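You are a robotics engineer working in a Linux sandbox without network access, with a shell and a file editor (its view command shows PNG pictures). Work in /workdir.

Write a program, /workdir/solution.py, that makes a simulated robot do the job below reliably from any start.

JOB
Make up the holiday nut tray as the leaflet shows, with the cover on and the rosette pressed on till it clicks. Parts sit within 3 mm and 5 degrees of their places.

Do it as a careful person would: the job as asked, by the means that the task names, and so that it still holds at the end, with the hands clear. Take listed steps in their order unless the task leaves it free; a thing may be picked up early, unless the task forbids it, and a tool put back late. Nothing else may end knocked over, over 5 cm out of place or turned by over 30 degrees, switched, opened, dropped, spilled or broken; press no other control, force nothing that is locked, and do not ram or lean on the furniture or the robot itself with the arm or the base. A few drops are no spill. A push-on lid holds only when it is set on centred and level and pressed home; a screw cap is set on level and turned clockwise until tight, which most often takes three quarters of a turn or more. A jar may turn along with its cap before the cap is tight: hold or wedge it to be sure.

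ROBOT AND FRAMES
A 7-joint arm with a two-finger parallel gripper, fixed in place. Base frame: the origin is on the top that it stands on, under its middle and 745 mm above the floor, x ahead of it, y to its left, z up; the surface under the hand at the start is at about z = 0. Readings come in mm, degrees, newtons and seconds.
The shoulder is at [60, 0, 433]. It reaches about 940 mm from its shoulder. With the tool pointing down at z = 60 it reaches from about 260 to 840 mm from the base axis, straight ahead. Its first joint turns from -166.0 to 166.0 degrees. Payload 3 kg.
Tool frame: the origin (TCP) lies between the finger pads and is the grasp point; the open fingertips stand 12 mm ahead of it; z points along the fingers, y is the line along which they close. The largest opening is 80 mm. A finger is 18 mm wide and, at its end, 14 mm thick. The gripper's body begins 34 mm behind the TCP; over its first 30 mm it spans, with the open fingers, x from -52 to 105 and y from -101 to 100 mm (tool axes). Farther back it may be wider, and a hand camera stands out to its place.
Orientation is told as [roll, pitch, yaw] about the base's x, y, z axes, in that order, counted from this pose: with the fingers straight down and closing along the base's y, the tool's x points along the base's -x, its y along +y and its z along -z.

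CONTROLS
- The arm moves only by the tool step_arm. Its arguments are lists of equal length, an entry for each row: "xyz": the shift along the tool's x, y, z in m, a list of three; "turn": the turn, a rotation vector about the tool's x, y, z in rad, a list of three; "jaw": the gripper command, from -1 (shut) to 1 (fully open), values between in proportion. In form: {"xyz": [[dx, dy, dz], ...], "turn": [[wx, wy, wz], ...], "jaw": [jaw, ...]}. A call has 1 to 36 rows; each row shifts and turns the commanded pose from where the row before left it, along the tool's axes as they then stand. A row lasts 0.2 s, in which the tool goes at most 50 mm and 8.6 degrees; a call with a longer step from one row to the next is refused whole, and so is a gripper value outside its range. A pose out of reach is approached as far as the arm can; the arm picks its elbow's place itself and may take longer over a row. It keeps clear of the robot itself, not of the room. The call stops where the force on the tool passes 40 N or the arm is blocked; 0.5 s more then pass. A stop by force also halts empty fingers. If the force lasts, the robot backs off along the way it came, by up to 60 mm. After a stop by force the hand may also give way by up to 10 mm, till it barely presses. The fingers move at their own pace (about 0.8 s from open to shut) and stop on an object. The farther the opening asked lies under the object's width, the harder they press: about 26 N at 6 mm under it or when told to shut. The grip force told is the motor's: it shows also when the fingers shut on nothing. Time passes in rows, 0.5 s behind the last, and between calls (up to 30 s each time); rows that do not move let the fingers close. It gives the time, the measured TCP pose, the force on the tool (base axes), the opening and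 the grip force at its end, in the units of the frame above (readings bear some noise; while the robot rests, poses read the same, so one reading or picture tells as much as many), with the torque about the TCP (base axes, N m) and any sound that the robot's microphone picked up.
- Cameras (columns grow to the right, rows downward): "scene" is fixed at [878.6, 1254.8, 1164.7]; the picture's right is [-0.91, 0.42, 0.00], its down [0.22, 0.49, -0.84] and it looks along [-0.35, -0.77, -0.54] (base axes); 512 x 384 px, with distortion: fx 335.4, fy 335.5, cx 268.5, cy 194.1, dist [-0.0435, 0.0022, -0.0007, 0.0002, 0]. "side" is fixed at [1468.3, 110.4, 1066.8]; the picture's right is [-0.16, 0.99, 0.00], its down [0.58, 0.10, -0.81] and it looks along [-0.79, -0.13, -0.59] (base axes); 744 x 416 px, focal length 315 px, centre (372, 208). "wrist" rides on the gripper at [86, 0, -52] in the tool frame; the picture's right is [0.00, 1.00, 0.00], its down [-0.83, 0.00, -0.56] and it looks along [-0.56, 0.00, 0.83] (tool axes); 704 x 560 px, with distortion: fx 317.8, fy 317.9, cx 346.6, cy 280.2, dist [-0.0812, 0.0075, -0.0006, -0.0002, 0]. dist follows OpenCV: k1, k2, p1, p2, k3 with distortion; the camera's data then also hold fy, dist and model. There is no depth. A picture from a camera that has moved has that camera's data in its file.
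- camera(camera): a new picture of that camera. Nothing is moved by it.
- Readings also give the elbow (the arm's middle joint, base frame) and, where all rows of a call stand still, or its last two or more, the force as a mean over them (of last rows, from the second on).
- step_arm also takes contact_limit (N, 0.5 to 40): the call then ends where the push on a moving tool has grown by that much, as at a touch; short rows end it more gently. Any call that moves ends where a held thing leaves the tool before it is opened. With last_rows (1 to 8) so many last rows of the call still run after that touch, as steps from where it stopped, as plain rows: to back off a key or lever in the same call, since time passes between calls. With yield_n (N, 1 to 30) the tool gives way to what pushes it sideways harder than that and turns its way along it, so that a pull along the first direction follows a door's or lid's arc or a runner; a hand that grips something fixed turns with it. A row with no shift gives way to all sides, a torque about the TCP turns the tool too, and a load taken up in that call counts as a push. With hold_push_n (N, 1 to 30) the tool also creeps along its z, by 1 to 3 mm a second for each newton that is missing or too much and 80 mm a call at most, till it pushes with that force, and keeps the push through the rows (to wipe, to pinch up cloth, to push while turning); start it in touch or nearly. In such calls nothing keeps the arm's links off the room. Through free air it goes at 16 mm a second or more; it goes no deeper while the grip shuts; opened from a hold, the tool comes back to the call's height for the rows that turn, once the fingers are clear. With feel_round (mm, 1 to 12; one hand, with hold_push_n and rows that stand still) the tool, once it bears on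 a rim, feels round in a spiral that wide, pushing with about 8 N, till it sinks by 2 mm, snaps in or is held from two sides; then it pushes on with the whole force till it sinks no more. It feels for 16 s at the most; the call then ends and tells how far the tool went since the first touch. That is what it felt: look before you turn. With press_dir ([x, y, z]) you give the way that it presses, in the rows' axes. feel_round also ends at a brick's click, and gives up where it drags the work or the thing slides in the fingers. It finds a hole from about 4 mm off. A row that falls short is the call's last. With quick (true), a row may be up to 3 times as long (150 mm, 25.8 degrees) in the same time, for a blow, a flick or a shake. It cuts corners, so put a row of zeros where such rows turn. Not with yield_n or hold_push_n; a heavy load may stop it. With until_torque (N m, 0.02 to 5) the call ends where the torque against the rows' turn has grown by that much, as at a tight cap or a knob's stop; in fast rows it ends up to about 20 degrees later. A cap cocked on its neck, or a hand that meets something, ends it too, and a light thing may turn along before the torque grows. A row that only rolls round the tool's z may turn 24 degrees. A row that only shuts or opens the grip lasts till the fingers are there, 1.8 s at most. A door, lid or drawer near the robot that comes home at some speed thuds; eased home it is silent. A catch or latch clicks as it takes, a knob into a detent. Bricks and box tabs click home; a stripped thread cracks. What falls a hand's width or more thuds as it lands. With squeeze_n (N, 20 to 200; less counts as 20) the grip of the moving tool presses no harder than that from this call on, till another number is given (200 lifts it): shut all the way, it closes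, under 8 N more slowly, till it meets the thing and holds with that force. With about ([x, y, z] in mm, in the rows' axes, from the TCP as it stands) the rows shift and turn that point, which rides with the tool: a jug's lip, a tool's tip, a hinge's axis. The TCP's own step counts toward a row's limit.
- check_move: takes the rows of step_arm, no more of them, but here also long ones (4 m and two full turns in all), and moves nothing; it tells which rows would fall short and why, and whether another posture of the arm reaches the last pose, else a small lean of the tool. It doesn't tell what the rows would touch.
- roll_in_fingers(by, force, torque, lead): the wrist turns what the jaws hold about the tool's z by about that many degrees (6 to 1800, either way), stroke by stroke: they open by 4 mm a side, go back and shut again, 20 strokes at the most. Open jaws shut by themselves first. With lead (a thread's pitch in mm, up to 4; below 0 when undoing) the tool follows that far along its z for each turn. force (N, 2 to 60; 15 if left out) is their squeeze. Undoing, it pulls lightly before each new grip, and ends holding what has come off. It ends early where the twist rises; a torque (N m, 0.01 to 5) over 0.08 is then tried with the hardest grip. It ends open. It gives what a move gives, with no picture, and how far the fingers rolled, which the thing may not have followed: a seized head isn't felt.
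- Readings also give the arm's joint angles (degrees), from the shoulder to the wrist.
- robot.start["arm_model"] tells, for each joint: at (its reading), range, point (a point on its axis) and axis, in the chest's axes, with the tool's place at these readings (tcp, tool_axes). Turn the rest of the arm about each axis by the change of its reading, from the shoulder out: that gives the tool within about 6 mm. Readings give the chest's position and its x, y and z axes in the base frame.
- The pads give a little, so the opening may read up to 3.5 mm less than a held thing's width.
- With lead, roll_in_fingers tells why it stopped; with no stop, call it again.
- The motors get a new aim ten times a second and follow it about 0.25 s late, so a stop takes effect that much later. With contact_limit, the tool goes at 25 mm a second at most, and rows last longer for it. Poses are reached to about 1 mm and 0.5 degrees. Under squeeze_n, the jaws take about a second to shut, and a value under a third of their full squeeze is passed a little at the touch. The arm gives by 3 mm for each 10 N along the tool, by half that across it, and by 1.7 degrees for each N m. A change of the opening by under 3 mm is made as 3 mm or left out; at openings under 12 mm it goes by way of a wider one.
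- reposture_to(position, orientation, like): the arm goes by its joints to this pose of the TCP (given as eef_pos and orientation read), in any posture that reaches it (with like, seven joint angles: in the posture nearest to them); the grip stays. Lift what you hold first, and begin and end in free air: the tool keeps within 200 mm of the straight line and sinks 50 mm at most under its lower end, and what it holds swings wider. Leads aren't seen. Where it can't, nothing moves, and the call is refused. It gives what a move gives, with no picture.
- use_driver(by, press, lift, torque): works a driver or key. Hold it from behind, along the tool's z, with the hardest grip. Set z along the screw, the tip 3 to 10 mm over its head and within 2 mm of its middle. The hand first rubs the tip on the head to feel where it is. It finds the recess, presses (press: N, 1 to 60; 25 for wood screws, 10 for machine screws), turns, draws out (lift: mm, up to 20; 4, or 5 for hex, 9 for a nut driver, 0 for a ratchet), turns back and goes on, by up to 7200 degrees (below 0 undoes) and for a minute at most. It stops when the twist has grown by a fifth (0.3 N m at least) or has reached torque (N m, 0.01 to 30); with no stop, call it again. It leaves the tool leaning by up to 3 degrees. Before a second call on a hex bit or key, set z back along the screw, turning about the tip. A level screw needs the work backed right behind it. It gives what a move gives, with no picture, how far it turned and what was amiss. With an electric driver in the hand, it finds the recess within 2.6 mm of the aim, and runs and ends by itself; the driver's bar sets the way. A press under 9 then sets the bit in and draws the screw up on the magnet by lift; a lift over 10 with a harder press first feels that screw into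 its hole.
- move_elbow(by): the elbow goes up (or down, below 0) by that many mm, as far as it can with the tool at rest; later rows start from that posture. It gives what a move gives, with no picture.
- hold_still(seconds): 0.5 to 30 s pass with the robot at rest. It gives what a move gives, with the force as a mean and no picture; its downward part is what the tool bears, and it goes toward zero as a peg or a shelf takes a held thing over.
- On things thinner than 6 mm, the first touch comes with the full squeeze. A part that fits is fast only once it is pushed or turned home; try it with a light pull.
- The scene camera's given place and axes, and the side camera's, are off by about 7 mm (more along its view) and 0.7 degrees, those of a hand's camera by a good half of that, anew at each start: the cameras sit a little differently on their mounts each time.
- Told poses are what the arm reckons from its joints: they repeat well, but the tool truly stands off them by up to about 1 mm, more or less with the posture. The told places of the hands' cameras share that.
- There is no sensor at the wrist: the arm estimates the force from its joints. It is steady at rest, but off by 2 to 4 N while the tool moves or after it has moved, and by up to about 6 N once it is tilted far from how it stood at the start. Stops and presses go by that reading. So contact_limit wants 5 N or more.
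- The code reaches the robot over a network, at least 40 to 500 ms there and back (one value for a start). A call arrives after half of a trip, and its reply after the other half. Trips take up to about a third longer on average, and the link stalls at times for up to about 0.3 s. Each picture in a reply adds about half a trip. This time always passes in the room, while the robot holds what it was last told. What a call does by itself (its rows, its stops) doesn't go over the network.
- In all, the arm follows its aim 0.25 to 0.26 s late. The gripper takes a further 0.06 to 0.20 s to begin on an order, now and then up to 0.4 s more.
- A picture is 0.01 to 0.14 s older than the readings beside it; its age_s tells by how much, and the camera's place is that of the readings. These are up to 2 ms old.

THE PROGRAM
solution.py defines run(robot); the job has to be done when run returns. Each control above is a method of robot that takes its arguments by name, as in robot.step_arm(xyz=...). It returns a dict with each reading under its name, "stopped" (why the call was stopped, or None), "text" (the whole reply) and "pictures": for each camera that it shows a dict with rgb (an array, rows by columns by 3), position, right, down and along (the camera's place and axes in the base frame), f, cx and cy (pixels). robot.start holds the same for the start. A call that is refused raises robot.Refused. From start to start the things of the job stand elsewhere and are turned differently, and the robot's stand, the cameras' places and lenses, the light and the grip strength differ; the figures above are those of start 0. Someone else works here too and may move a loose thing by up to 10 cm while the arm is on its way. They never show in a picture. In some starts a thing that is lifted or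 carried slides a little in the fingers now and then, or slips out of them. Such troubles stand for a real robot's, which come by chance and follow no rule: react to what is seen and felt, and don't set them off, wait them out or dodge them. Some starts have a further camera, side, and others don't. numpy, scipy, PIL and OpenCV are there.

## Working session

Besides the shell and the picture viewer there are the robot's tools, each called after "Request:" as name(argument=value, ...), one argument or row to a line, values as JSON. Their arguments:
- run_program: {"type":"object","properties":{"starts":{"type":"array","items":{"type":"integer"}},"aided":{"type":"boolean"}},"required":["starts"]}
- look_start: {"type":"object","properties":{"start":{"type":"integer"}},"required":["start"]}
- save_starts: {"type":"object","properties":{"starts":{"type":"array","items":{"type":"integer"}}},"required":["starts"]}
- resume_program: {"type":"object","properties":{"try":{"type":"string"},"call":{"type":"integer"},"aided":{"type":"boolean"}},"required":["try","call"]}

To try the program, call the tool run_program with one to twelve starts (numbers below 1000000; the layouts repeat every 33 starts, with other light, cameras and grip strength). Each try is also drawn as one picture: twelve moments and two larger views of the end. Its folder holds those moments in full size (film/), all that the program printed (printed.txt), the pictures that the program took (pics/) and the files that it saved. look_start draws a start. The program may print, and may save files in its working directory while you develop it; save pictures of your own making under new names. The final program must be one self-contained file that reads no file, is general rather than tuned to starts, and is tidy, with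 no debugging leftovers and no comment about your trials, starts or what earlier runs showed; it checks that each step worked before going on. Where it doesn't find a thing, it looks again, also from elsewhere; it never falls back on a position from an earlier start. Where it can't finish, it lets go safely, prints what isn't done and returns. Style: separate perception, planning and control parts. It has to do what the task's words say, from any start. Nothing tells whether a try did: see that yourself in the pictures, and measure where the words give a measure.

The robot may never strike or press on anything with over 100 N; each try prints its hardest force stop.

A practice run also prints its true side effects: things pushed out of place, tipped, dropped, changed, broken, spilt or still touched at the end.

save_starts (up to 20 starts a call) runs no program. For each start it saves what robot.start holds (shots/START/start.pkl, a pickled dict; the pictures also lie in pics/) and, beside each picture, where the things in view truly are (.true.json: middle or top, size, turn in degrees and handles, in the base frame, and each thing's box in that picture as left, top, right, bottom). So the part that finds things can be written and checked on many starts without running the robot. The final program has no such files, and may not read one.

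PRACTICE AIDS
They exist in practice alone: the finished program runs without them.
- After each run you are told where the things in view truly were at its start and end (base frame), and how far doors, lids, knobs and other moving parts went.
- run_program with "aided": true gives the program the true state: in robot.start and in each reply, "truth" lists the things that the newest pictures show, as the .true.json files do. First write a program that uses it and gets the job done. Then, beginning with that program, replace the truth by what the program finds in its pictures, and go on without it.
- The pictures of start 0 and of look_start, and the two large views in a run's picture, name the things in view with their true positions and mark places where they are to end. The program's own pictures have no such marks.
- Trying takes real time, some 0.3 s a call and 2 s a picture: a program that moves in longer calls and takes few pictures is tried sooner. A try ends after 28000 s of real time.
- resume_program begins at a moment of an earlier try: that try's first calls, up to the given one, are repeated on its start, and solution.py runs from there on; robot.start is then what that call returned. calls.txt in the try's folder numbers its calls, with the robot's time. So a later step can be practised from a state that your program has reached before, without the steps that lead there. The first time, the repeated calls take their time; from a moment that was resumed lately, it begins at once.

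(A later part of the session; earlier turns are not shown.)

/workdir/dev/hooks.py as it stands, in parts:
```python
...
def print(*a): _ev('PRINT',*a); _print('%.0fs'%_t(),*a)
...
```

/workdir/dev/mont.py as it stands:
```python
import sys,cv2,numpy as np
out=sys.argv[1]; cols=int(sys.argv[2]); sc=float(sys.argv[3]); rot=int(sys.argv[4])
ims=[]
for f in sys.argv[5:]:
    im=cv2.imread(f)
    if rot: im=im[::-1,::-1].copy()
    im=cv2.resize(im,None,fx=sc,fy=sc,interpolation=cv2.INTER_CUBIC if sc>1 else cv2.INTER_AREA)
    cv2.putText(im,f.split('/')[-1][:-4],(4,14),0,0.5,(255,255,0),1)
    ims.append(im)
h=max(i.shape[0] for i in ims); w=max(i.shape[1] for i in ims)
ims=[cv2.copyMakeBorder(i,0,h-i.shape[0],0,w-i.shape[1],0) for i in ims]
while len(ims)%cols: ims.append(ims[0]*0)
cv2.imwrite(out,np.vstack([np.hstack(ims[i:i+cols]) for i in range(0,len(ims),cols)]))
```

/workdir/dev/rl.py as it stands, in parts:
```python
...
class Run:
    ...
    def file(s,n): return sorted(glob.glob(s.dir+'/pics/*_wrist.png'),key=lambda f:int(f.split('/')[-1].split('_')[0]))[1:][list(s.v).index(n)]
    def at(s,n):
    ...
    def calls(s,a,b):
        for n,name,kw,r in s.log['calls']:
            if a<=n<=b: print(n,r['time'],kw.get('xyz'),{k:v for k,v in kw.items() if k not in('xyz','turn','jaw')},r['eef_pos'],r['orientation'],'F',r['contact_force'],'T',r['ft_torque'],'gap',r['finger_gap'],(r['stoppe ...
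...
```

Request:
run_program(
  starts=[27,10,39],
  aided=true,
)

```text
start 27: the program ran to its end; ended at 532 s after 257 calls; force stops 0; side effects: none; picture: runs/050_start27/film.png
truly, at the start (base frame, mm): marble tray middle [435.0, 55.0, 18.0], turned -136.0 degrees; long divider middle [605.0, 159.0, 19.0], turned -45.0 degrees; short divider middle [381.0, -115.0, 19.0], turned -45.0 degrees; long divider middle [578.0, 132.0, 19.0], turned -45.0 degrees; short divider middle [354.0, -142.0, 19.0], turned -45.0 degrees; hazelnut cup middle [711.0, 265.0, 27.0], turned -135.0 degrees; chickpea cup middle [651.0, 328.0, 27.0], turned 30.0 degrees; pistachio cup middle [715.0, 148.0, 27.0], turned -135.0 degrees; raisin cup middle [595.0, 268.0, 27.0], turned -135.0 degrees; turkish delight cup middle [851.0, 277.0, 27.0], turned -151.0 degrees; raisin cup middle [760.0, 200.0, 27.0], turned -9.0 degrees; pistachio cup middle [781.0, 308.0, 27.0], turned 145.0 degrees; chickpea cup middle [644.0, 204.0, 27.0], turned 31.0 degrees; hazelnut cup middle [485.0, 431.0, 19.0], turned 81.0 degrees; tray cover middle [223.0, -223.0, 42.0], turned -135.0 degrees; rosette middle [268.0, -29.0, 19.0], turned -135.0 degrees
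truly, at the end (base frame, mm): marble tray middle [435.0, 55.0, 18.0], turned -136.0 degrees; long divider middle [455.0, 35.0, 25.0], turned -136.0 degrees; short divider middle [381.0, -115.0, 19.0], turned -45.0 degrees; long divider middle [464.0, 206.0, 2.0], turned -45.0 degrees; short divider middle [354.0, -142.0, 19.0], turned -45.0 degrees; hazelnut cup middle [711.0, 265.0, 27.0], turned -135.0 degrees; chickpea cup middle [651.0, 328.0, 27.0], turned 30.0 degrees; pistachio cup middle [715.0, 148.0, 27.0], turned -135.0 degrees; raisin cup middle [595.0, 268.0, 27.0], turned -135.0 degrees; turkish delight cup middle [851.0, 277.0, 27.0], turned -151.0 degrees; raisin cup middle [760.0, 200.0, 27.0], turned -9.0 degrees; pistachio cup middle [781.0, 308.0, 27.0], turned 145.0 degrees; chickpea cup middle [644.0, 205.0, 27.0], turned 31.0 degrees; hazelnut cup middle [485.0, 431.0, 19.0], turned 81.0 degrees; tray cover middle [223.0, -223.0, 42.0], turned -135.0 degrees; rosette middle [268.0, -29.0, 19.0], turned -135.0 degrees
146s Setback: the long divider slipped out of the fingers.
190s Setback: no way was found to take the long divider.
300s Setback: no way was found to take the long divider.
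403s Setback: no way was found to take the long divider.
450s Setback: no way was found to take the long divider.
468s Setback: the fingers met something on the way to the long divider.
487s Setback: the fingers met something on the way to the long divider.
507s Setback: the fingers met something on the way to the long divider.
527s Setback: the fingers met something on the way to the long divider.
529s Stopping: the long divider could not be put in its place.
532s Not done: long divider, short divider, short divider, red cup, blue cup, green cup, white cup, purple cup, white cup, green cup, blue cup, red cup, cover, rosette.
JUDGE BAD worst 471.6 long divider 56.8, short divider 207.2, short divider 151.1, red cup 281.0, blue cup 255.4, green cup 337.5, white cup 203.5, purple cup 471.6, white cup 329.8, green cup 273.7, blue cup 271.5, red cup 403.2, cover 349.7, rosette 198.2
calls 256 pics 39 cpu 88

start 10: the program ran to its end; ended at 780 s after 349 calls; force stops 0; side effects: none; picture: runs/050_start10/film.png
truly, at the start (base frame, mm): marble tray middle [496.0, 10.0, 18.0], turned -135.0 degrees; long divider middle [605.0, 159.0, 19.0], turned -45.0 degrees; short divider middle [381.0, -115.0, 19.0], turned -45.0 degrees; long divider middle [578.0, 132.0, 19.0], turned -45.0 degrees; short divider middle [354.0, -142.0, 19.0], turned -45.0 degrees; hazelnut cup middle [711.0, 265.0, 27.0], turned -135.0 degrees; chickpea cup middle [708.0, 381.0, 27.0], turned -135.0 degrees; pistachio cup middle [706.0, 132.0, 27.0], turned 15.0 degrees; raisin cup middle [638.0, 207.0, 27.0], turned 15.0 degrees; turkish delight cup middle [829.0, 284.0, 27.0], turned -179.0 degrees; raisin cup middle [757.0, 202.0, 27.0], turned 58.0 degrees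; pistachio cup middle [768.0, 321.0, 27.0], turned -135.0 degrees; chickpea cup middle [668.0, 316.0, 27.0], turned -142.0 degrees; hazelnut cup middle [560.0, 396.0, 19.0], turned -54.0 degrees; tray cover middle [223.0, -223.0, 42.0], turned -135.0 degrees; rosette middle [269.0, -18.0, 19.0], turned 146.0 degrees
truly, at the end (base frame, mm): marble tray middle [495.0, 11.0, 18.0], turned -136.0 degrees; long divider middle [475.0, 32.0, 25.0], turned 44.0 degrees; short divider middle [472.0, -11.0, 25.0], turned 134.0 degrees; long divider middle [515.0, -10.0, 25.0], turned 44.0 degrees; short divider middle [518.0, 34.0, 25.0], turned -46.0 degrees; hazelnut cup middle [711.0, 264.0, 27.0], turned -135.0 degrees; chickpea cup middle [708.0, 381.0, 27.0], turned -135.0 degrees; pistachio cup middle [706.0, 132.0, 27.0], turned 15.0 degrees; raisin cup middle [638.0, 207.0, 27.0], turned 15.0 degrees; turkish delight cup middle [829.0, 284.0, 27.0], turned -179.0 degrees; raisin cup middle [757.0, 202.0, 27.0], turned 58.0 degrees; pistachio cup middle [768.0, 321.0, 27.0], turned -135.0 degrees; chickpea cup middle [668.0, 316.0, 27.0], turned -142.0 degrees; hazelnut cup middle [560.0, 396.0, 19.0], turned -54.0 degrees; tray cover middle [224.0, -223.0, 42.0], turned -135.0 degrees; rosette middle [269.0, -18.0, 19.0], turned 146.0 degrees
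158s Setback: the long divider slipped out of the fingers.
200s Setback: no way was found to take the long divider.
249s Setback: no way was found to take the long divider.
270s Setback: the fingers met something on the way to the long divider.
401s Setback: the short divider slipped out of the fingers.
448s Setback: no way was found to take the short divider.
498s Setback: no way was found to take the short divider.
617s Setback: no way was found to take the short divider.
667s Setback: no way was found to take the short divider.
779s Not done: red cup, blue cup, green cup, white cup, purple cup, white cup, green cup, blue cup, red cup, cover, rosette.
JUDGE BAD worst 431.4 red cup 281.6, blue cup 370.9, green cup 299.9, white cup 180.0, purple cup 431.4, white cup 305.9, green cup 207.7, blue cup 339.0, red cup 396.0, cover 358.1, rosette 237.2
calls 348 pics 54 cpu 105

start 39: the program ran to its end; ended at 691 s after 364 calls; force stops 0; side effects: none; picture: runs/050_start39/film.png
truly, at the start (base frame, mm): marble tray middle [468.0, 10.0, 18.0], turned -133.0 degrees; long divider middle [605.0, 158.0, 19.0], turned -45.0 degrees; short divider middle [381.0, -115.0, 19.0], turned -45.0 degrees; long divider middle [578.0, 132.0, 19.0], turned -45.0 degrees; short divider middle [354.0, -142.0, 19.0], turned -45.0 degrees; hazelnut cup middle [711.0, 264.0, 27.0], turned -135.0 degrees; chickpea cup middle [578.0, 451.0, 19.0], turned -67.0 degrees; pistachio cup middle [745.0, 112.0, 27.0], turned -101.0 degrees; raisin cup middle [595.0, 268.0, 27.0], turned -135.0 degrees; turkish delight cup middle [734.0, 397.0, 27.0], turned -21.0 degrees; raisin cup middle [771.0, 204.0, 27.0], turned -135.0 degrees; pistachio cup middle [778.0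, 314.0, 27.0], turned -144.0 degrees; chickpea cup middle [676.0, 197.0, 27.0], turned 23.0 degrees; hazelnut cup middle [634.0, 354.0, 27.0], turned -131.0 degrees; tray cover middle [223.0, -223.0, 42.0], turned -135.0 degrees; rosette middle [268.0, -29.0, 19.0], turned -135.0 degrees
truly, at the end (base frame, mm): marble tray middle [468.0, 11.0, 18.0], turned -134.0 degrees; long divider middle [489.0, -9.0, 25.0], turned 46.0 degrees; short divider middle [318.0, -15.0, 2.0], turned -44.0 degrees; long divider middle [447.0, 31.0, 25.0], turned 47.0 degrees; short divider middle [490.0, 34.0, 25.0], turned -44.0 degrees; hazelnut cup middle [711.0, 264.0, 27.0], turned -135.0 degrees; chickpea cup middle [578.0, 451.0, 19.0], turned -67.0 degrees; pistachio cup middle [745.0, 112.0, 27.0], turned -101.0 degrees; raisin cup middle [595.0, 268.0, 27.0], turned -135.0 degrees; turkish delight cup middle [734.0, 397.0, 27.0], turned -21.0 degrees; raisin cup middle [771.0, 204.0, 27.0], turned -135.0 degrees; pistachio cup middle [778.0, 314.0, 27.0], turned -144.0 degrees; chickpea cup middle [676.0, 197.0, 27.0], turned 23.0 degrees; hazelnut cup middle [633.0, 353.0, 27.0], turned -131.0 degrees; tray cover middle [222.0, -226.0, 42.0], turned -135.0 degrees; rosette middle [304.0, -76.0, 19.0], turned -134.0 degrees
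129s Setback: the long divider slipped out of the fingers.
249s Setback: the short divider slipped out of the fingers.
277s Setback: no way was found to take the short divider.
319s Setback: no way was found to take the short divider.
378s Setback: no way was found to take the short divider.
434s Setback: no way was found to take the short divider.
498s Setback: no way was found to take the short divider.
560s Setback: no way was found to take the short divider.
622s Setback: no way was found to take the short divider.
684s Setback: no way was found to take the short divider.
689s Stopping: the short divider could not be put in its place.
691s Not done: short divider, red cup, blue cup, green cup, white cup, purple cup, white cup, green cup, blue cup, red cup, cover, rosette.
JUDGE BAD worst 468.8 short divider 63.8, red cup 292.7, blue cup 280.7, green cup 336.9, white cup 226.6, purple cup 468.8, white cup 348.2, green cup 274.0, blue cup 288.9, red cup 418.6, cover 341.6, rosette 197.0
calls 363 pics 49 cpu 187
```

```bash
cd /workdir && for r in 050_start27 050_start10 050_start39; do echo == $r; W=150 ./ev $r 120 700 | grep -a "INJ\|DRAG\|recog\|stop\|ASIDE\|plan \|met some\|NOWAY" | cut -c1-150 | head -42; done
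```

```text
== 050_start27
 127.2 #67 plan long divider cost-147 [542,13,25,122,0,0] -> [352,11,31,33,0,0] 24
 130.3 #71 plan long divider cost-147 [542,13,25,122,0,0] -> [352,11,31,33,0,0] 24
 143.9 #78 INJECT gap 25.7 1
 159.6 #90 recognise long divider True 3 [549.6,103.1,7.4] err[1.6,0.1,-3.6] tilt 7.7/27 dyaw 1.4
 177.2 #99 recognise long divider False 3 [549.6,103.1,7.4] err[1.6,0.1,-3.6] tilt 7.7/27 dyaw 1.4
 190.0 #105 recognise long divider True 5 [548.9,102.6,11.2] err[0.9,-0.4,0.2] tilt 26.6/27 dyaw 0.1
 286.5 #145 DRAG True [548.9,102.6,11.2]
 300.2 #154 recognise long divider True 3 [554.6,108.4,4] err[0.6,-0.6,2] tilt 75.5/90 dyaw 0.1
 319.9 #160 stop row 15: contact [500.8,168.9,15.1] F [1.6,0.1,2.3] gap 0.0
 358.3 #178 stop row 15: contact [500.8,168.2,15.2] F [0.8,0.7,0.8] gap 0.0
 370.6 #184 stop row 15: contact [519.4,149.7,15.3] F [0.9,-0.6,1.9] gap 0.0
 382.5 #190 stop row 15: contact [538.1,130,15.2] F [-0.1,-0.1,1.4] gap 0.0
 389.2 #191 DRAG True [554.6,108.4,4]
 403.1 #200 recognise long divider True 3 [554.7,108.5,3] err[0.7,-0.5,1] tilt 82.2/90 dyaw 0.1
 424.1 #206 stop row 14: contact [498.8,167,15.3] F [1.6,0.5,1.9] gap 0.0
 435.4 #208 DRAG True [442.3,221.5,3]
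 449.6 #217 recognise long divider True 3 [463.9,205.6,3.2] err[-0.1,-0.4,1.2] tilt 96.6/90 dyaw -0.1
 452.6 #219 ASIDE tilt97->90 long divider cost19 [441,32,15,-77,-1,7] -> [539,16,26,-61,0,0] 44
 457.0 #223 ASIDE tilt97->90 long divider cost16 [442,32,13,-77,-1,7] -> [539,16,26,-61,0,0] 44
 459.9 #225 stop row 27: contact [435.6,232,16.4] F [0.6,1.7,2.3] gap 43.8
 467.8 #226 PRINT Setback: the fingers met something on the way to the long divider.
 469.7 #228 ASIDE tilt97->90 long divider cost23 [442,32,13,103,1,-7] -> [539,16,26,119,0,0] 44
 476.8 #232 ASIDE tilt97->90 long divider cost16 [441,32,13,102,1,-7] -> [539,16,26,119,0,0] 44
 479.6 #234 stop row 26: contact [433.3,234.5,16.4] F [0.6,0.7,2.1] gap 43.8
 487.3 #235 PRINT Setback: the fingers met something on the way to the long divider.
 489.1 #237 ASIDE tilt97->90 long divider cost27 [439,33,13,-79,-1,7] -> [534,17,26,-62,0,0] 44
 496.2 #241 ASIDE tilt97->90 long divider cost30 [438,34,13,-80,-1,7] -> [529,18,26,-63,0,0] 44
 499.0 #243 stop row 26: contact [421.9,245.9,16.7] F [0.8,0.8,2.9] gap 43.8
 507.0 #244 PRINT Setback: the fingers met something on the way to the long divider.
 508.9 #246 ASIDE tilt97->90 long divider cost37 [438,34,13,100,1,-7] -> [529,18,26,117,0,0] 44
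 516.1 #250 ASIDE tilt97->90 long divider cost29 [437,35,13,100,1,-7] -> [529,18,26,117,0,0] 44
 519.1 #252 stop row 27: contact [419.1,248,16.5] F [0.5,0.3,3.8] gap 43.8
 527.1 #253 PRINT Setback: the fingers met something on the way to the long divider.
== 050_start10
 125.1 #61 stop row 11: contact [511.6,-15.2,30.7] F [-0.1,1.9,0.4] gap 2.9
 135.4 #67 plan long divider cost-127 [572,16,26,119,-8,0] -> [411,4,32,41,-8,0] 24
 139.7 #71 plan long divider cost-136 [571,16,25,119,0,0] -> [411,4,31,41,0,0] 16
 155.0 #78 INJECT gap 16.6 0
 173.1 #90 recognise long divider True 3 [559.5,114.6,11] err[-0.5,0.6,0] tilt 0.0/0 dyaw 0.1
 200.0 #102 recognise long divider True 3 [559.7,114.4,11] err[-0.3,0.4,0] tilt 0.0/0 dyaw 0.0
 224.2 #108 stop row 14: contact [503.2,172.8,34.3] F [2,2.2,0.7] gap 0.0
 235.5 #110 DRAG True [447.6,226.1,11]
 249.0 #119 recognise long divider True 3 [456.5,220.8,11] err[0.5,-0.2,0] tilt 0.0/0 dyaw -0.0
 253.1 #121 plan long divider cost-195 [456,28,17,107,0,0] -> [411,4,31,41,0,0] 24
 258.5 #125 plan long divider cost-199 [455,28,17,107,0,0] -> [411,4,31,41,0,0] 24
 261.6 #127 stop row 27: contact [461,215.2,20.2] F [0.9,1.4,1.4] gap 23.9
 270.0 #128 PRINT Setback: the fingers met something on the way to the long divider.
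 272.1 #130 plan long divider cost-190 [451,30,17,-75,0,0] -> [411,4,31,41,0,0] 24
 279.6 #134 plan long divider cost-197 [453,30,17,-75,0,0] -> [411,4,31,41,0,0] 24
 317.0 #147 stop row 11: contact [470.8,25.3,31.9] F [-0.6,1.2,-1.1] gap 2.4
 327.4 #153 plan short divider cost-179 [327,-26,25,161,0,0] -> [459,4,31,131,0,0] 16
 332.1 #157 plan short divider cost-177 [326,-26,25,161,0,0] -> [459,4,31,131,0,0] 16
 366.7 #170 stop row 11: contact [518,33.7,30.6] F [1.8,2.6,-0.1] gap 2.9
 376.9 #176 plan short divider cost-151 [342,-20,25,-25,0,0] -> [413,-2,31,-43,0,0] 24
 383.0 #180 plan short divider cost-156 [342,-20,25,-25,0,0] -> [413,-2,31,-43,0,0] 24
 398.8 #187 INJECT gap 41.7 1
 420.9 #199 recognise short divider True 3 [417.4,-77.4,9.4] err[-0.6,-0.4,0.4] tilt 32.6/40 dyaw 0.0
 447.8 #211 recognise short divider True 3 [417.2,-77.5,10.3] err[-0.8,-0.5,1.3] tilt 31.8/40 dyaw -0.0
 469.1 #217 stop row 16: contact [399.9,-59.6,29.2] F [0.8,2.4,-0.8] gap 0.0
 481.8 #220 DRAG True [307.8,31.9,10.3]
 498.5 #231 recognise short divider True 3 [410.7,-77.7,14.4] err[-2.3,3.3,12.4] tilt 64.5/90 dyaw -0.7
 602.0 #271 DRAG True [410.7,-77.7,14.4]
 616.9 #280 recognise short divider True 3 [413.3,-80.9,3.2] err[0.3,0.1,1.2] tilt 102.5/90 dyaw -0.5
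 639.0 #286 stop row 14: contact [396.6,-64.4,15.3] F [0.1,-0.1,0.9] gap 0.0
 651.1 #288 DRAG True [307.8,23.2,3.2]
 666.7 #297 recognise short divider True 3 [319.2,15.2,2.2] err[-0.8,0.2,0.2] tilt 89.9/90 dyaw -0.1
 672.0 #299 ASIDE tilt90->90 short divider cost57 [230,13,14,-58,0,0] -> [556,13,26,122,0,0] 44
 679.2 #303 ASIDE tilt90->90 short divider cost60 [226,15,14,-60,0,0] -> [594,14,26,121,0,0] 44
 689.5 #306 stop row 6: contact [278.7,56.7,12.2] F [0.4,2.8,-0.7] gap 43.3
== 050_start39
 126.9 #78 INJECT gap 33.0 0
 141.2 #90 recognise long divider True 3 [552.9,107.5,11] err[-1.1,0.5,0] tilt 0.0/0 dyaw 0.1
 141.2 #91 plan long divider cost92 [497,14,29,-59,0,0] -> [377,3,44,44,0,0] 16
 146.7 #95 plan long divider cost89 [497,14,30,-59,0,0] -> [377,3,44,44,0,0] 16
 179.0 #110 stop row 10: contact [436.6,19.4,43.5] F [-2.4,-2.1,-2.1] gap 2.0
 187.8 #116 plan short divider cost-161 [329,-26,25,161,0,0] -> [432,4,32,133,0,0] 16
 190.8 #120 plan short divider cost-161 [329,-26,25,161,0,0] -> [432,4,32,133,0,0] 16
 220.8 #133 stop row 11: contact [490.9,32.2,30.2] F [-1.1,-0.2,-0.8] gap 3.1
 229.8 #139 plan short divider cost-133 [337,-19,25,-26,0,0] -> [382,-1,31,-42,0,0] 24
 234.6 #143 plan short divider cost-137 [337,-19,25,-25,0,0] -> [382,-1,31,-42,0,0] 24
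 246.9 #150 INJECT gap 18.9 1
 267.7 #162 recognise short divider True 3 [396.9,-96.3,6.6] err[-1.1,0.7,0.6] tilt 62.5/65 dyaw -0.1
 293.6 #171 stop row 12: contact [411.6,-113.6,23.5] F [-0.9,-1.2,0.9] gap 0.0
 304.4 #173 DRAG True [279.5,21.7,6.6]
 318.6 #183 recognise short divider True 3 [316.8,-14.5,2.3] err[-1.2,0.5,0.3] tilt 90.4/90 dyaw -0.3
 370.8 #205 DRAG False [316.8,-14.5,2.3]
 420.2 #227 DRAG False [316.8,-14.5,2.3]
 433.7 #236 recognise short divider True 3 [316.6,-14.3,2.5] err[-1.4,0.7,0.5] tilt 91.1/90 dyaw -0.4
 484.1 #258 DRAG False [316.6,-14.3,2.5]
 497.6 #267 recognise short divider True 3 [316.6,-14.2,2.7] err[-1.4,0.8,0.7] tilt 91.3/90 dyaw -0.4
 546.2 #289 DRAG False [316.6,-14.2,2.7]
 559.7 #298 recognise short divider True 3 [316.6,-14.2,2.5] err[-1.4,0.8,0.5] tilt 91.7/90 dyaw -0.4
 609.1 #320 DRAG False [316.6,-14.2,2.5]
 622.5 #329 recognise short divider True 3 [316.7,-14.4,2.4] err[-1.3,0.6,0.4] tilt 91.1/90 dyaw -0.4
 670.4 #351 DRAG False [316.7,-14.4,2.4]
 683.8 #360 recognise short divider True 3 [316.8,-14.2,2.5] err[-1.2,0.8,0.5] tilt 91.8/90 dyaw -0.4
```

```bash
cd /workdir && W=230 ./ev 050_start39 286 372 | cut -c1-230 | head -30; cd dev; python3 - <<'EOF'
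from rl import *
R=Run('050_start39'); R.calls(171,174)
v,sc,e=R.at(183); print([ (str(p),p.middle) for p in sc.parts if p.kind in('rosette','cover')]); print([(t['name'],t['centre']) for t in R.v[183]['truth'] if t['name'] in('rosette','tray cover')])
for n in R.v: 
    r=[t['centre'] for t in R.v[n]['truth'] or [] if t['name']=='rosette']
    if r: print(n,r[0],end='; ')
EOF
```

```text
 293.6 #171 stop row 12: contact [411.6,-113.6,23.5] F [-0.9,-1.2,0.9] gap 0.0
 304.4 #173 DRAG True [279.5,21.7,6.6]
 309.9 #177 check 14 short (row 13: the arm would meet the robot's body; short by 14.0 mm and 3.0 degrees; another posture of the arm reaches the last pose)
 318.6 #183 recognise short divider True 3 [316.8,-14.5,2.3] err[-1.2,0.5,0.3] tilt 90.4/90 dyaw -0.3
 318.6 #183 PRINT Setback: no way was found to take the short divider.
 326.0 #186 POSTURE True [122,0,-109,125,28,0,-22] [115,0,-102,125,28,0,-22]
 329.7 #187 POSTURE True [13,20,0,75,0,85,6] [13,20,0,75,0,85,6]
 346.6 #190 check 2 short (row 2: joint 6 at its end (1 is at the shoulder); short by 60.0 mm and 0.0 degrees; another posture of the arm reaches the last pose)
 352.3 #193 check 2 short (row 1: joint 6 at its end (1 is at the shoulder); short by 5.0 mm and 0.0 degrees; another posture of the arm reaches the last pose)
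 356.0 #196 check 2 short (row 2: joint 6 at its end (1 is at the shoulder); short by 20.0 mm and 0.0 degrees; another posture of the arm reaches the last pose)
 359.0 #199 check 2 short (row 2: joint 6 at its end (1 is at the shoulder); short by 40.0 mm and 0.0 degrees; another posture of the arm reaches the last pose)
 365.1 #202 check 2 short (row 1: joint 6 at its end (1 is at the shoulder); short by 6.0 mm and 0.0 degrees; another posture of the arm reaches the last pose)
 370.8 #205 check 2 short (row 1: joint 6 at its end (1 is at the shoulder); short by 6.0 mm and 0.0 degrees; another posture of the arm reaches the last pose)
 370.8 #205 DRAG False [316.8,-14.5,2.3]
171 296.5 15 {'contact_limit': 6} [411.6, -113.6, 23.5] [0.2, -0.1, 44.8] F [-0.9, -1.2, 0.9] T [0.21, -0.15, -0.17] gap 0.0 stopped in row 12: the force on the tool changed by as much  
172 301.7 25 {'hold_push_n': 7.0} [294.2, 4.4, 15.0] [0.1, 0.0, 44.8] F [-0.8, -0.4, 3.5] T [-0.03, -0.37, -0.19] gap 0.0  
173 304.4 10 {} [294.8, 4.3, 128.5] [0.1, -0.2, 44.8] F [0.1, -0.2, -0.4] T [-0.17, 0.05, -0.27] gap 0.0  
[('cover', array([ 223.1 , -222.58,   41.39])), ('rosette', array([267.05, -28.28,  18.03]))]
[('tray cover', [222.0, -226.0, 42.0]), ('rosette', [267.0, -32.0, 19.0])]
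4 [268.0, -29.0, 19.0]; 7 [268.0, -29.0, 19.0]; 10 [268.0, -29.0, 19.0]; 13 [268.0, -29.0, 19.0]; 16 [268.0, -29.0, 19.0]; 19 [268.0, -29.0, 19.0]; 22 [268.0, -29.0, 19.0]; 25 [268.0, -29.0, 19.0]; 28 [268.0, -29.0, 19.0]; 31 [268.0, -29.0, 19.0]; 34 [268.0, -29.0, 19.0]; 37 [268.0, -29.0, 19.0]; 40 [268.0, -29.0, 19.0]; 43 [268.0, -29.0, 19.0]; 47 [268.0, -29.0, 19.0]; 56 [268.0, -29.0, 19.0]; 66 [268.0, -29.0, 19.0]; 70 [268.0, -29.0, 19.0]; 84 [268.0, -29.0, 19.0]; 87 [268.0, -29.0, 19.0]; 90 [268.0, -29.0, 19.0]; 94 [268.0, -29.0, 19.0]; 103 [268.0, -29.0, 19.0]; 115 [268.0, -29.0, 19.0]; 119 [268.0, -29.0, 19.0]; 128 [268.0, -29.0, 19.0]; 138 [268.0, -29.0, 19.0]; 142 [268.0, -29.0, 19.0]; 156 [268.0, -29.0, 19.0]; 159 [268.0, -29.0, 19.0]; 162 [268.0, -29.0, 19.0]; 176 [267.0, -32.0, 19.0]; 180 [267.0, -32.0, 19.0]; 183 [267.0, -32.0, 19.0]; 230 [304.0, -76.0, 19.0]; 233 [304.0, -76.0, 19.0]; 236 [304.0, -76.0, 19.0]; 261 [304.0, -76.0, 19.0]; 264 [304.0, -76.0, 19.0]; 267 [304.0, -76.0, 19.0]; 292 [304.0, -76.0, 19.0]; 295 [304.0, -76.0, 19.0]; 298 [304.0, -76.0, 19.0]; 323 [304.0, -76.0, 19.0]; 326 [304.0, -76.0, 19.0]; 329 [304.0, -76.0, 19.0]; 354 [304.0, -76.0, 19.0]; 357 [304.0, -76.0, 19.0]; 360 [304.0, -76.0, 19.0]; 
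```

```bash
cd /workdir/dev; python3 - <<'EOF'
from rl import *
R=Run('050_start39')
for n,name,kw,r in R.log['calls']:
    if 168<=n<=230: print(n,r['time'],name[:6],r['eef_pos'],r['orientation'],'F',r['contact_force'],[round(j) for j in r['joint angles']],r.get('heard') or '')
for n in (162,176,183,230): print(n,[(t['name'][:7],t['centre'],t['yaw']) for t in R.v[n]['truth'] if t['name'] in('rosette','tray cover','marble tray','short divider')])
EOF
python3 mont.py /tmp/m.png 3 0.7 0 $(python3 -c "
from rl import *
R=Run('050_start39'); print(*[R.file(n) for n in (156,162,180,183,230,236)])")
```

```text
168 290.0 step_a [411.2, -113.3, 75.0] [0.2, -0.1, 44.8] F [0.6, 0.4, -2.3] [-19, 29, 0, 155, -5, -4, -59] 
170 293.6 step_a [411.1, -113.4, 34.8] [0.2, -0.1, 44.8] F [-1.9, -1.4, -0.2] [-18, 37, -1, 151, -5, -8, -59] 
171 296.5 step_a [411.6, -113.6, 23.5] [0.2, -0.1, 44.8] F [-0.9, -1.2, 0.9] [-18, 40, -1, 150, -5, -10, -59] 
172 301.7 step_a [294.2, 4.4, 15.0] [0.1, 0.0, 44.8] F [-0.8, -0.4, 3.5] [-3, 47, 4, 166, 5, -33, -49] 
173 304.4 step_a [294.8, 4.3, 128.5] [0.1, -0.2, 44.8] F [0.1, -0.2, -0.4] [-32, 18, 48, 174, 65, -15, -95] 
175 309.9 step_a [359.6, 31.8, 200.4] [0.0, -8.2, -174.2] F [0.0, -2.8, -3.4] [124, 16, -109, 167, 32, 31, -202] 
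179 314.8 step_a [274.7, 98.6, 201.6] [-0.2, 36.0, 95.5] F [1.6, -2.6, -0.9] [155, 29, -98, 173, 5, 39, -52] 
182 318.6 step_a [314.5, 21.0, 213.9] [-0.1, 23.9, 5.7] F [0.3, -0.5, -3.9] [122, 23, -109, 165, 28, 52, -22] 
184 323.2 step_a [314.5, 21.1, 213.9] [-0.1, 23.9, 5.7] F [0.4, -0.5, -4.0] [122, 23, -109, 165, 28, 52, -22] 
185 324.0 step_a [314.5, 21.1, 213.9] [-0.1, 23.9, 5.8] F [0.4, -0.5, -4.0] [122, 23, -109, 165, 28, 52, -22] 
186 326.0 repost [711.3, 108.9, 541.9] [8.9, -54.3, 2.4] F [-1.8, -2.0, 2.4] [115, 0, -102, 125, 28, 0, -22] 
187 329.7 repost [706.1, 150.3, 543.4] [0.0, -0.1, 6.9] F [-2.5, 0.3, -0.2] [13, 20, 0, 75, 0, 85, 6] 
189 346.6 step_a [304.1, 7.0, 67.3] [0.0, 0.0, 135.8] F [-0.8, -0.5, -0.3] [4, 32, -4, 172, -5, -24, -130] 
192 352.3 step_a [287.3, 23.0, 66.6] [-0.2, 0.1, 45.6] F [0.4, -1.4, -1.5] [-10, 35, 20, 173, 25, -29, -62] 
195 356.0 step_a [304.5, 6.8, 66.8] [0.1, 0.0, -44.3] F [-1.6, -0.7, -0.7] [-31, 42, 39, 167, 51, -32, -2] 
198 359.0 step_a [304.6, 6.8, 66.9] [0.1, 0.0, -44.3] F [-1.6, -0.6, -0.8] [-31, 42, 39, 167, 51, -32, -2] 
201 365.1 step_a [287.4, 23.5, 66.3] [0.0, -0.2, 135.5] F [-3.6, -0.5, -0.8] [-1, 33, 9, 174, 10, -27, -139] 
204 370.8 step_a [287.7, 23.3, 67.0] [-0.1, -0.1, 45.9] F [-2.5, -0.7, -1.3] [-20, 39, 31, 171, 38, -32, -75] 
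206 372.6 step_a [288.4, 24.0, 131.1] [0.0, 0.0, 45.5] F [-2.0, 0.4, -1.6] [-30, 19, 52, 174, 70, -16, -94] 
207 374.8 repost [676.3, 158.1, 502.1] [-30.6, -47.8, 60.2] F [-3.1, -1.8, 1.8] [-29, 0, 51, 125, 68, 0, -93] 
208 377.5 repost [675.4, 247.2, 543.7] [0.1, -0.1, 46.4] F [-1.0, 1.0, 0.2] [21, 20, 1, 75, 0, 85, -24] 
209 378.3 step_a [675.8, 247.3, 543.5] [0.2, -0.1, 46.4] F [-1.1, 1.0, -0.3] [21, 20, 1, 75, 0, 85, -24] 
211 395.9 step_a [305.0, 6.4, 66.0] [0.0, 0.1, 135.8] F [-0.6, -0.4, -1.1] [3, 32, -2, 172, -2, -24, -132] 
214 401.5 step_a [288.2, 22.5, 66.1] [-0.2, 0.2, 45.4] F [-3.4, 1.6, -1.9] [-14, 36, 24, 172, 30, -29, -66] 
217 405.2 step_a [305.2, 6.8, 66.2] [-0.1, -0.1, -44.5] F [-2.1, -0.6, -2.4] [-32, 42, 39, 166, 52, -33, -3] 
220 408.4 step_a [305.1, 6.8, 66.2] [-0.1, -0.1, -44.4] F [-2.1, -0.6, -2.4] [-32, 42, 39, 166, 52, -33, -3] 
223 414.6 step_a [288.1, 23.0, 65.7] [-0.1, 0.1, 135.9] F [-2.5, 0.1, -1.6] [10, 34, -6, 174, -7, -27, -124] 
226 420.2 step_a [288.2, 23.1, 65.4] [0.0, 0.0, 45.7] F [-1.7, 0.6, -2.4] [10, 33, -5, 174, -6, -27, -34] 
229 425.4 step_a [397.3, -16.0, 197.5] [0.0, -7.9, 176.7] F [-4.4, 0.4, -4.1] [-100, 18, 88, 160, -36, 33, -154] 
162 [('marble ', [468.0, 10.0, 18.0], -133.0), ('short d', [398.0, -97.0, 6.0], -45.0), ('short d', [490.0, 34.0, 25.0], -43.0), ('tray co', [223.0, -223.0, 42.0], -135.0), ('rosette', [268.0, -29.0, 19.0], -135.0)]
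176 [('marble ', [468.0, 11.0, 18.0], -134.0), ('short d', [318.0, -15.0, 2.0], -44.0), ('short d', [490.0, 34.0, 25.0], -44.0), ('tray co', [222.0, -226.0, 42.0], -135.0), ('rosette', [267.0, -32.0, 19.0], -135.0)]
183 [('marble ', [468.0, 11.0, 18.0], -134.0), ('short d', [318.0, -15.0, 2.0], -44.0), ('short d', [490.0, 34.0, 25.0], -44.0), ('tray co', [222.0, -226.0, 42.0], -135.0), ('rosette', [267.0, -32.0, 19.0], -135.0)]
230 [('marble ', [468.0, 11.0, 18.0], -134.0), ('short d', [318.0, -15.0, 2.0], -44.0), ('short d', [490.0, 34.0, 25.0], -44.0), ('tray co', [222.0, -226.0, 42.0], -135.0), ('rosette', [304.0, -76.0, 19.0], -134.0)]
```

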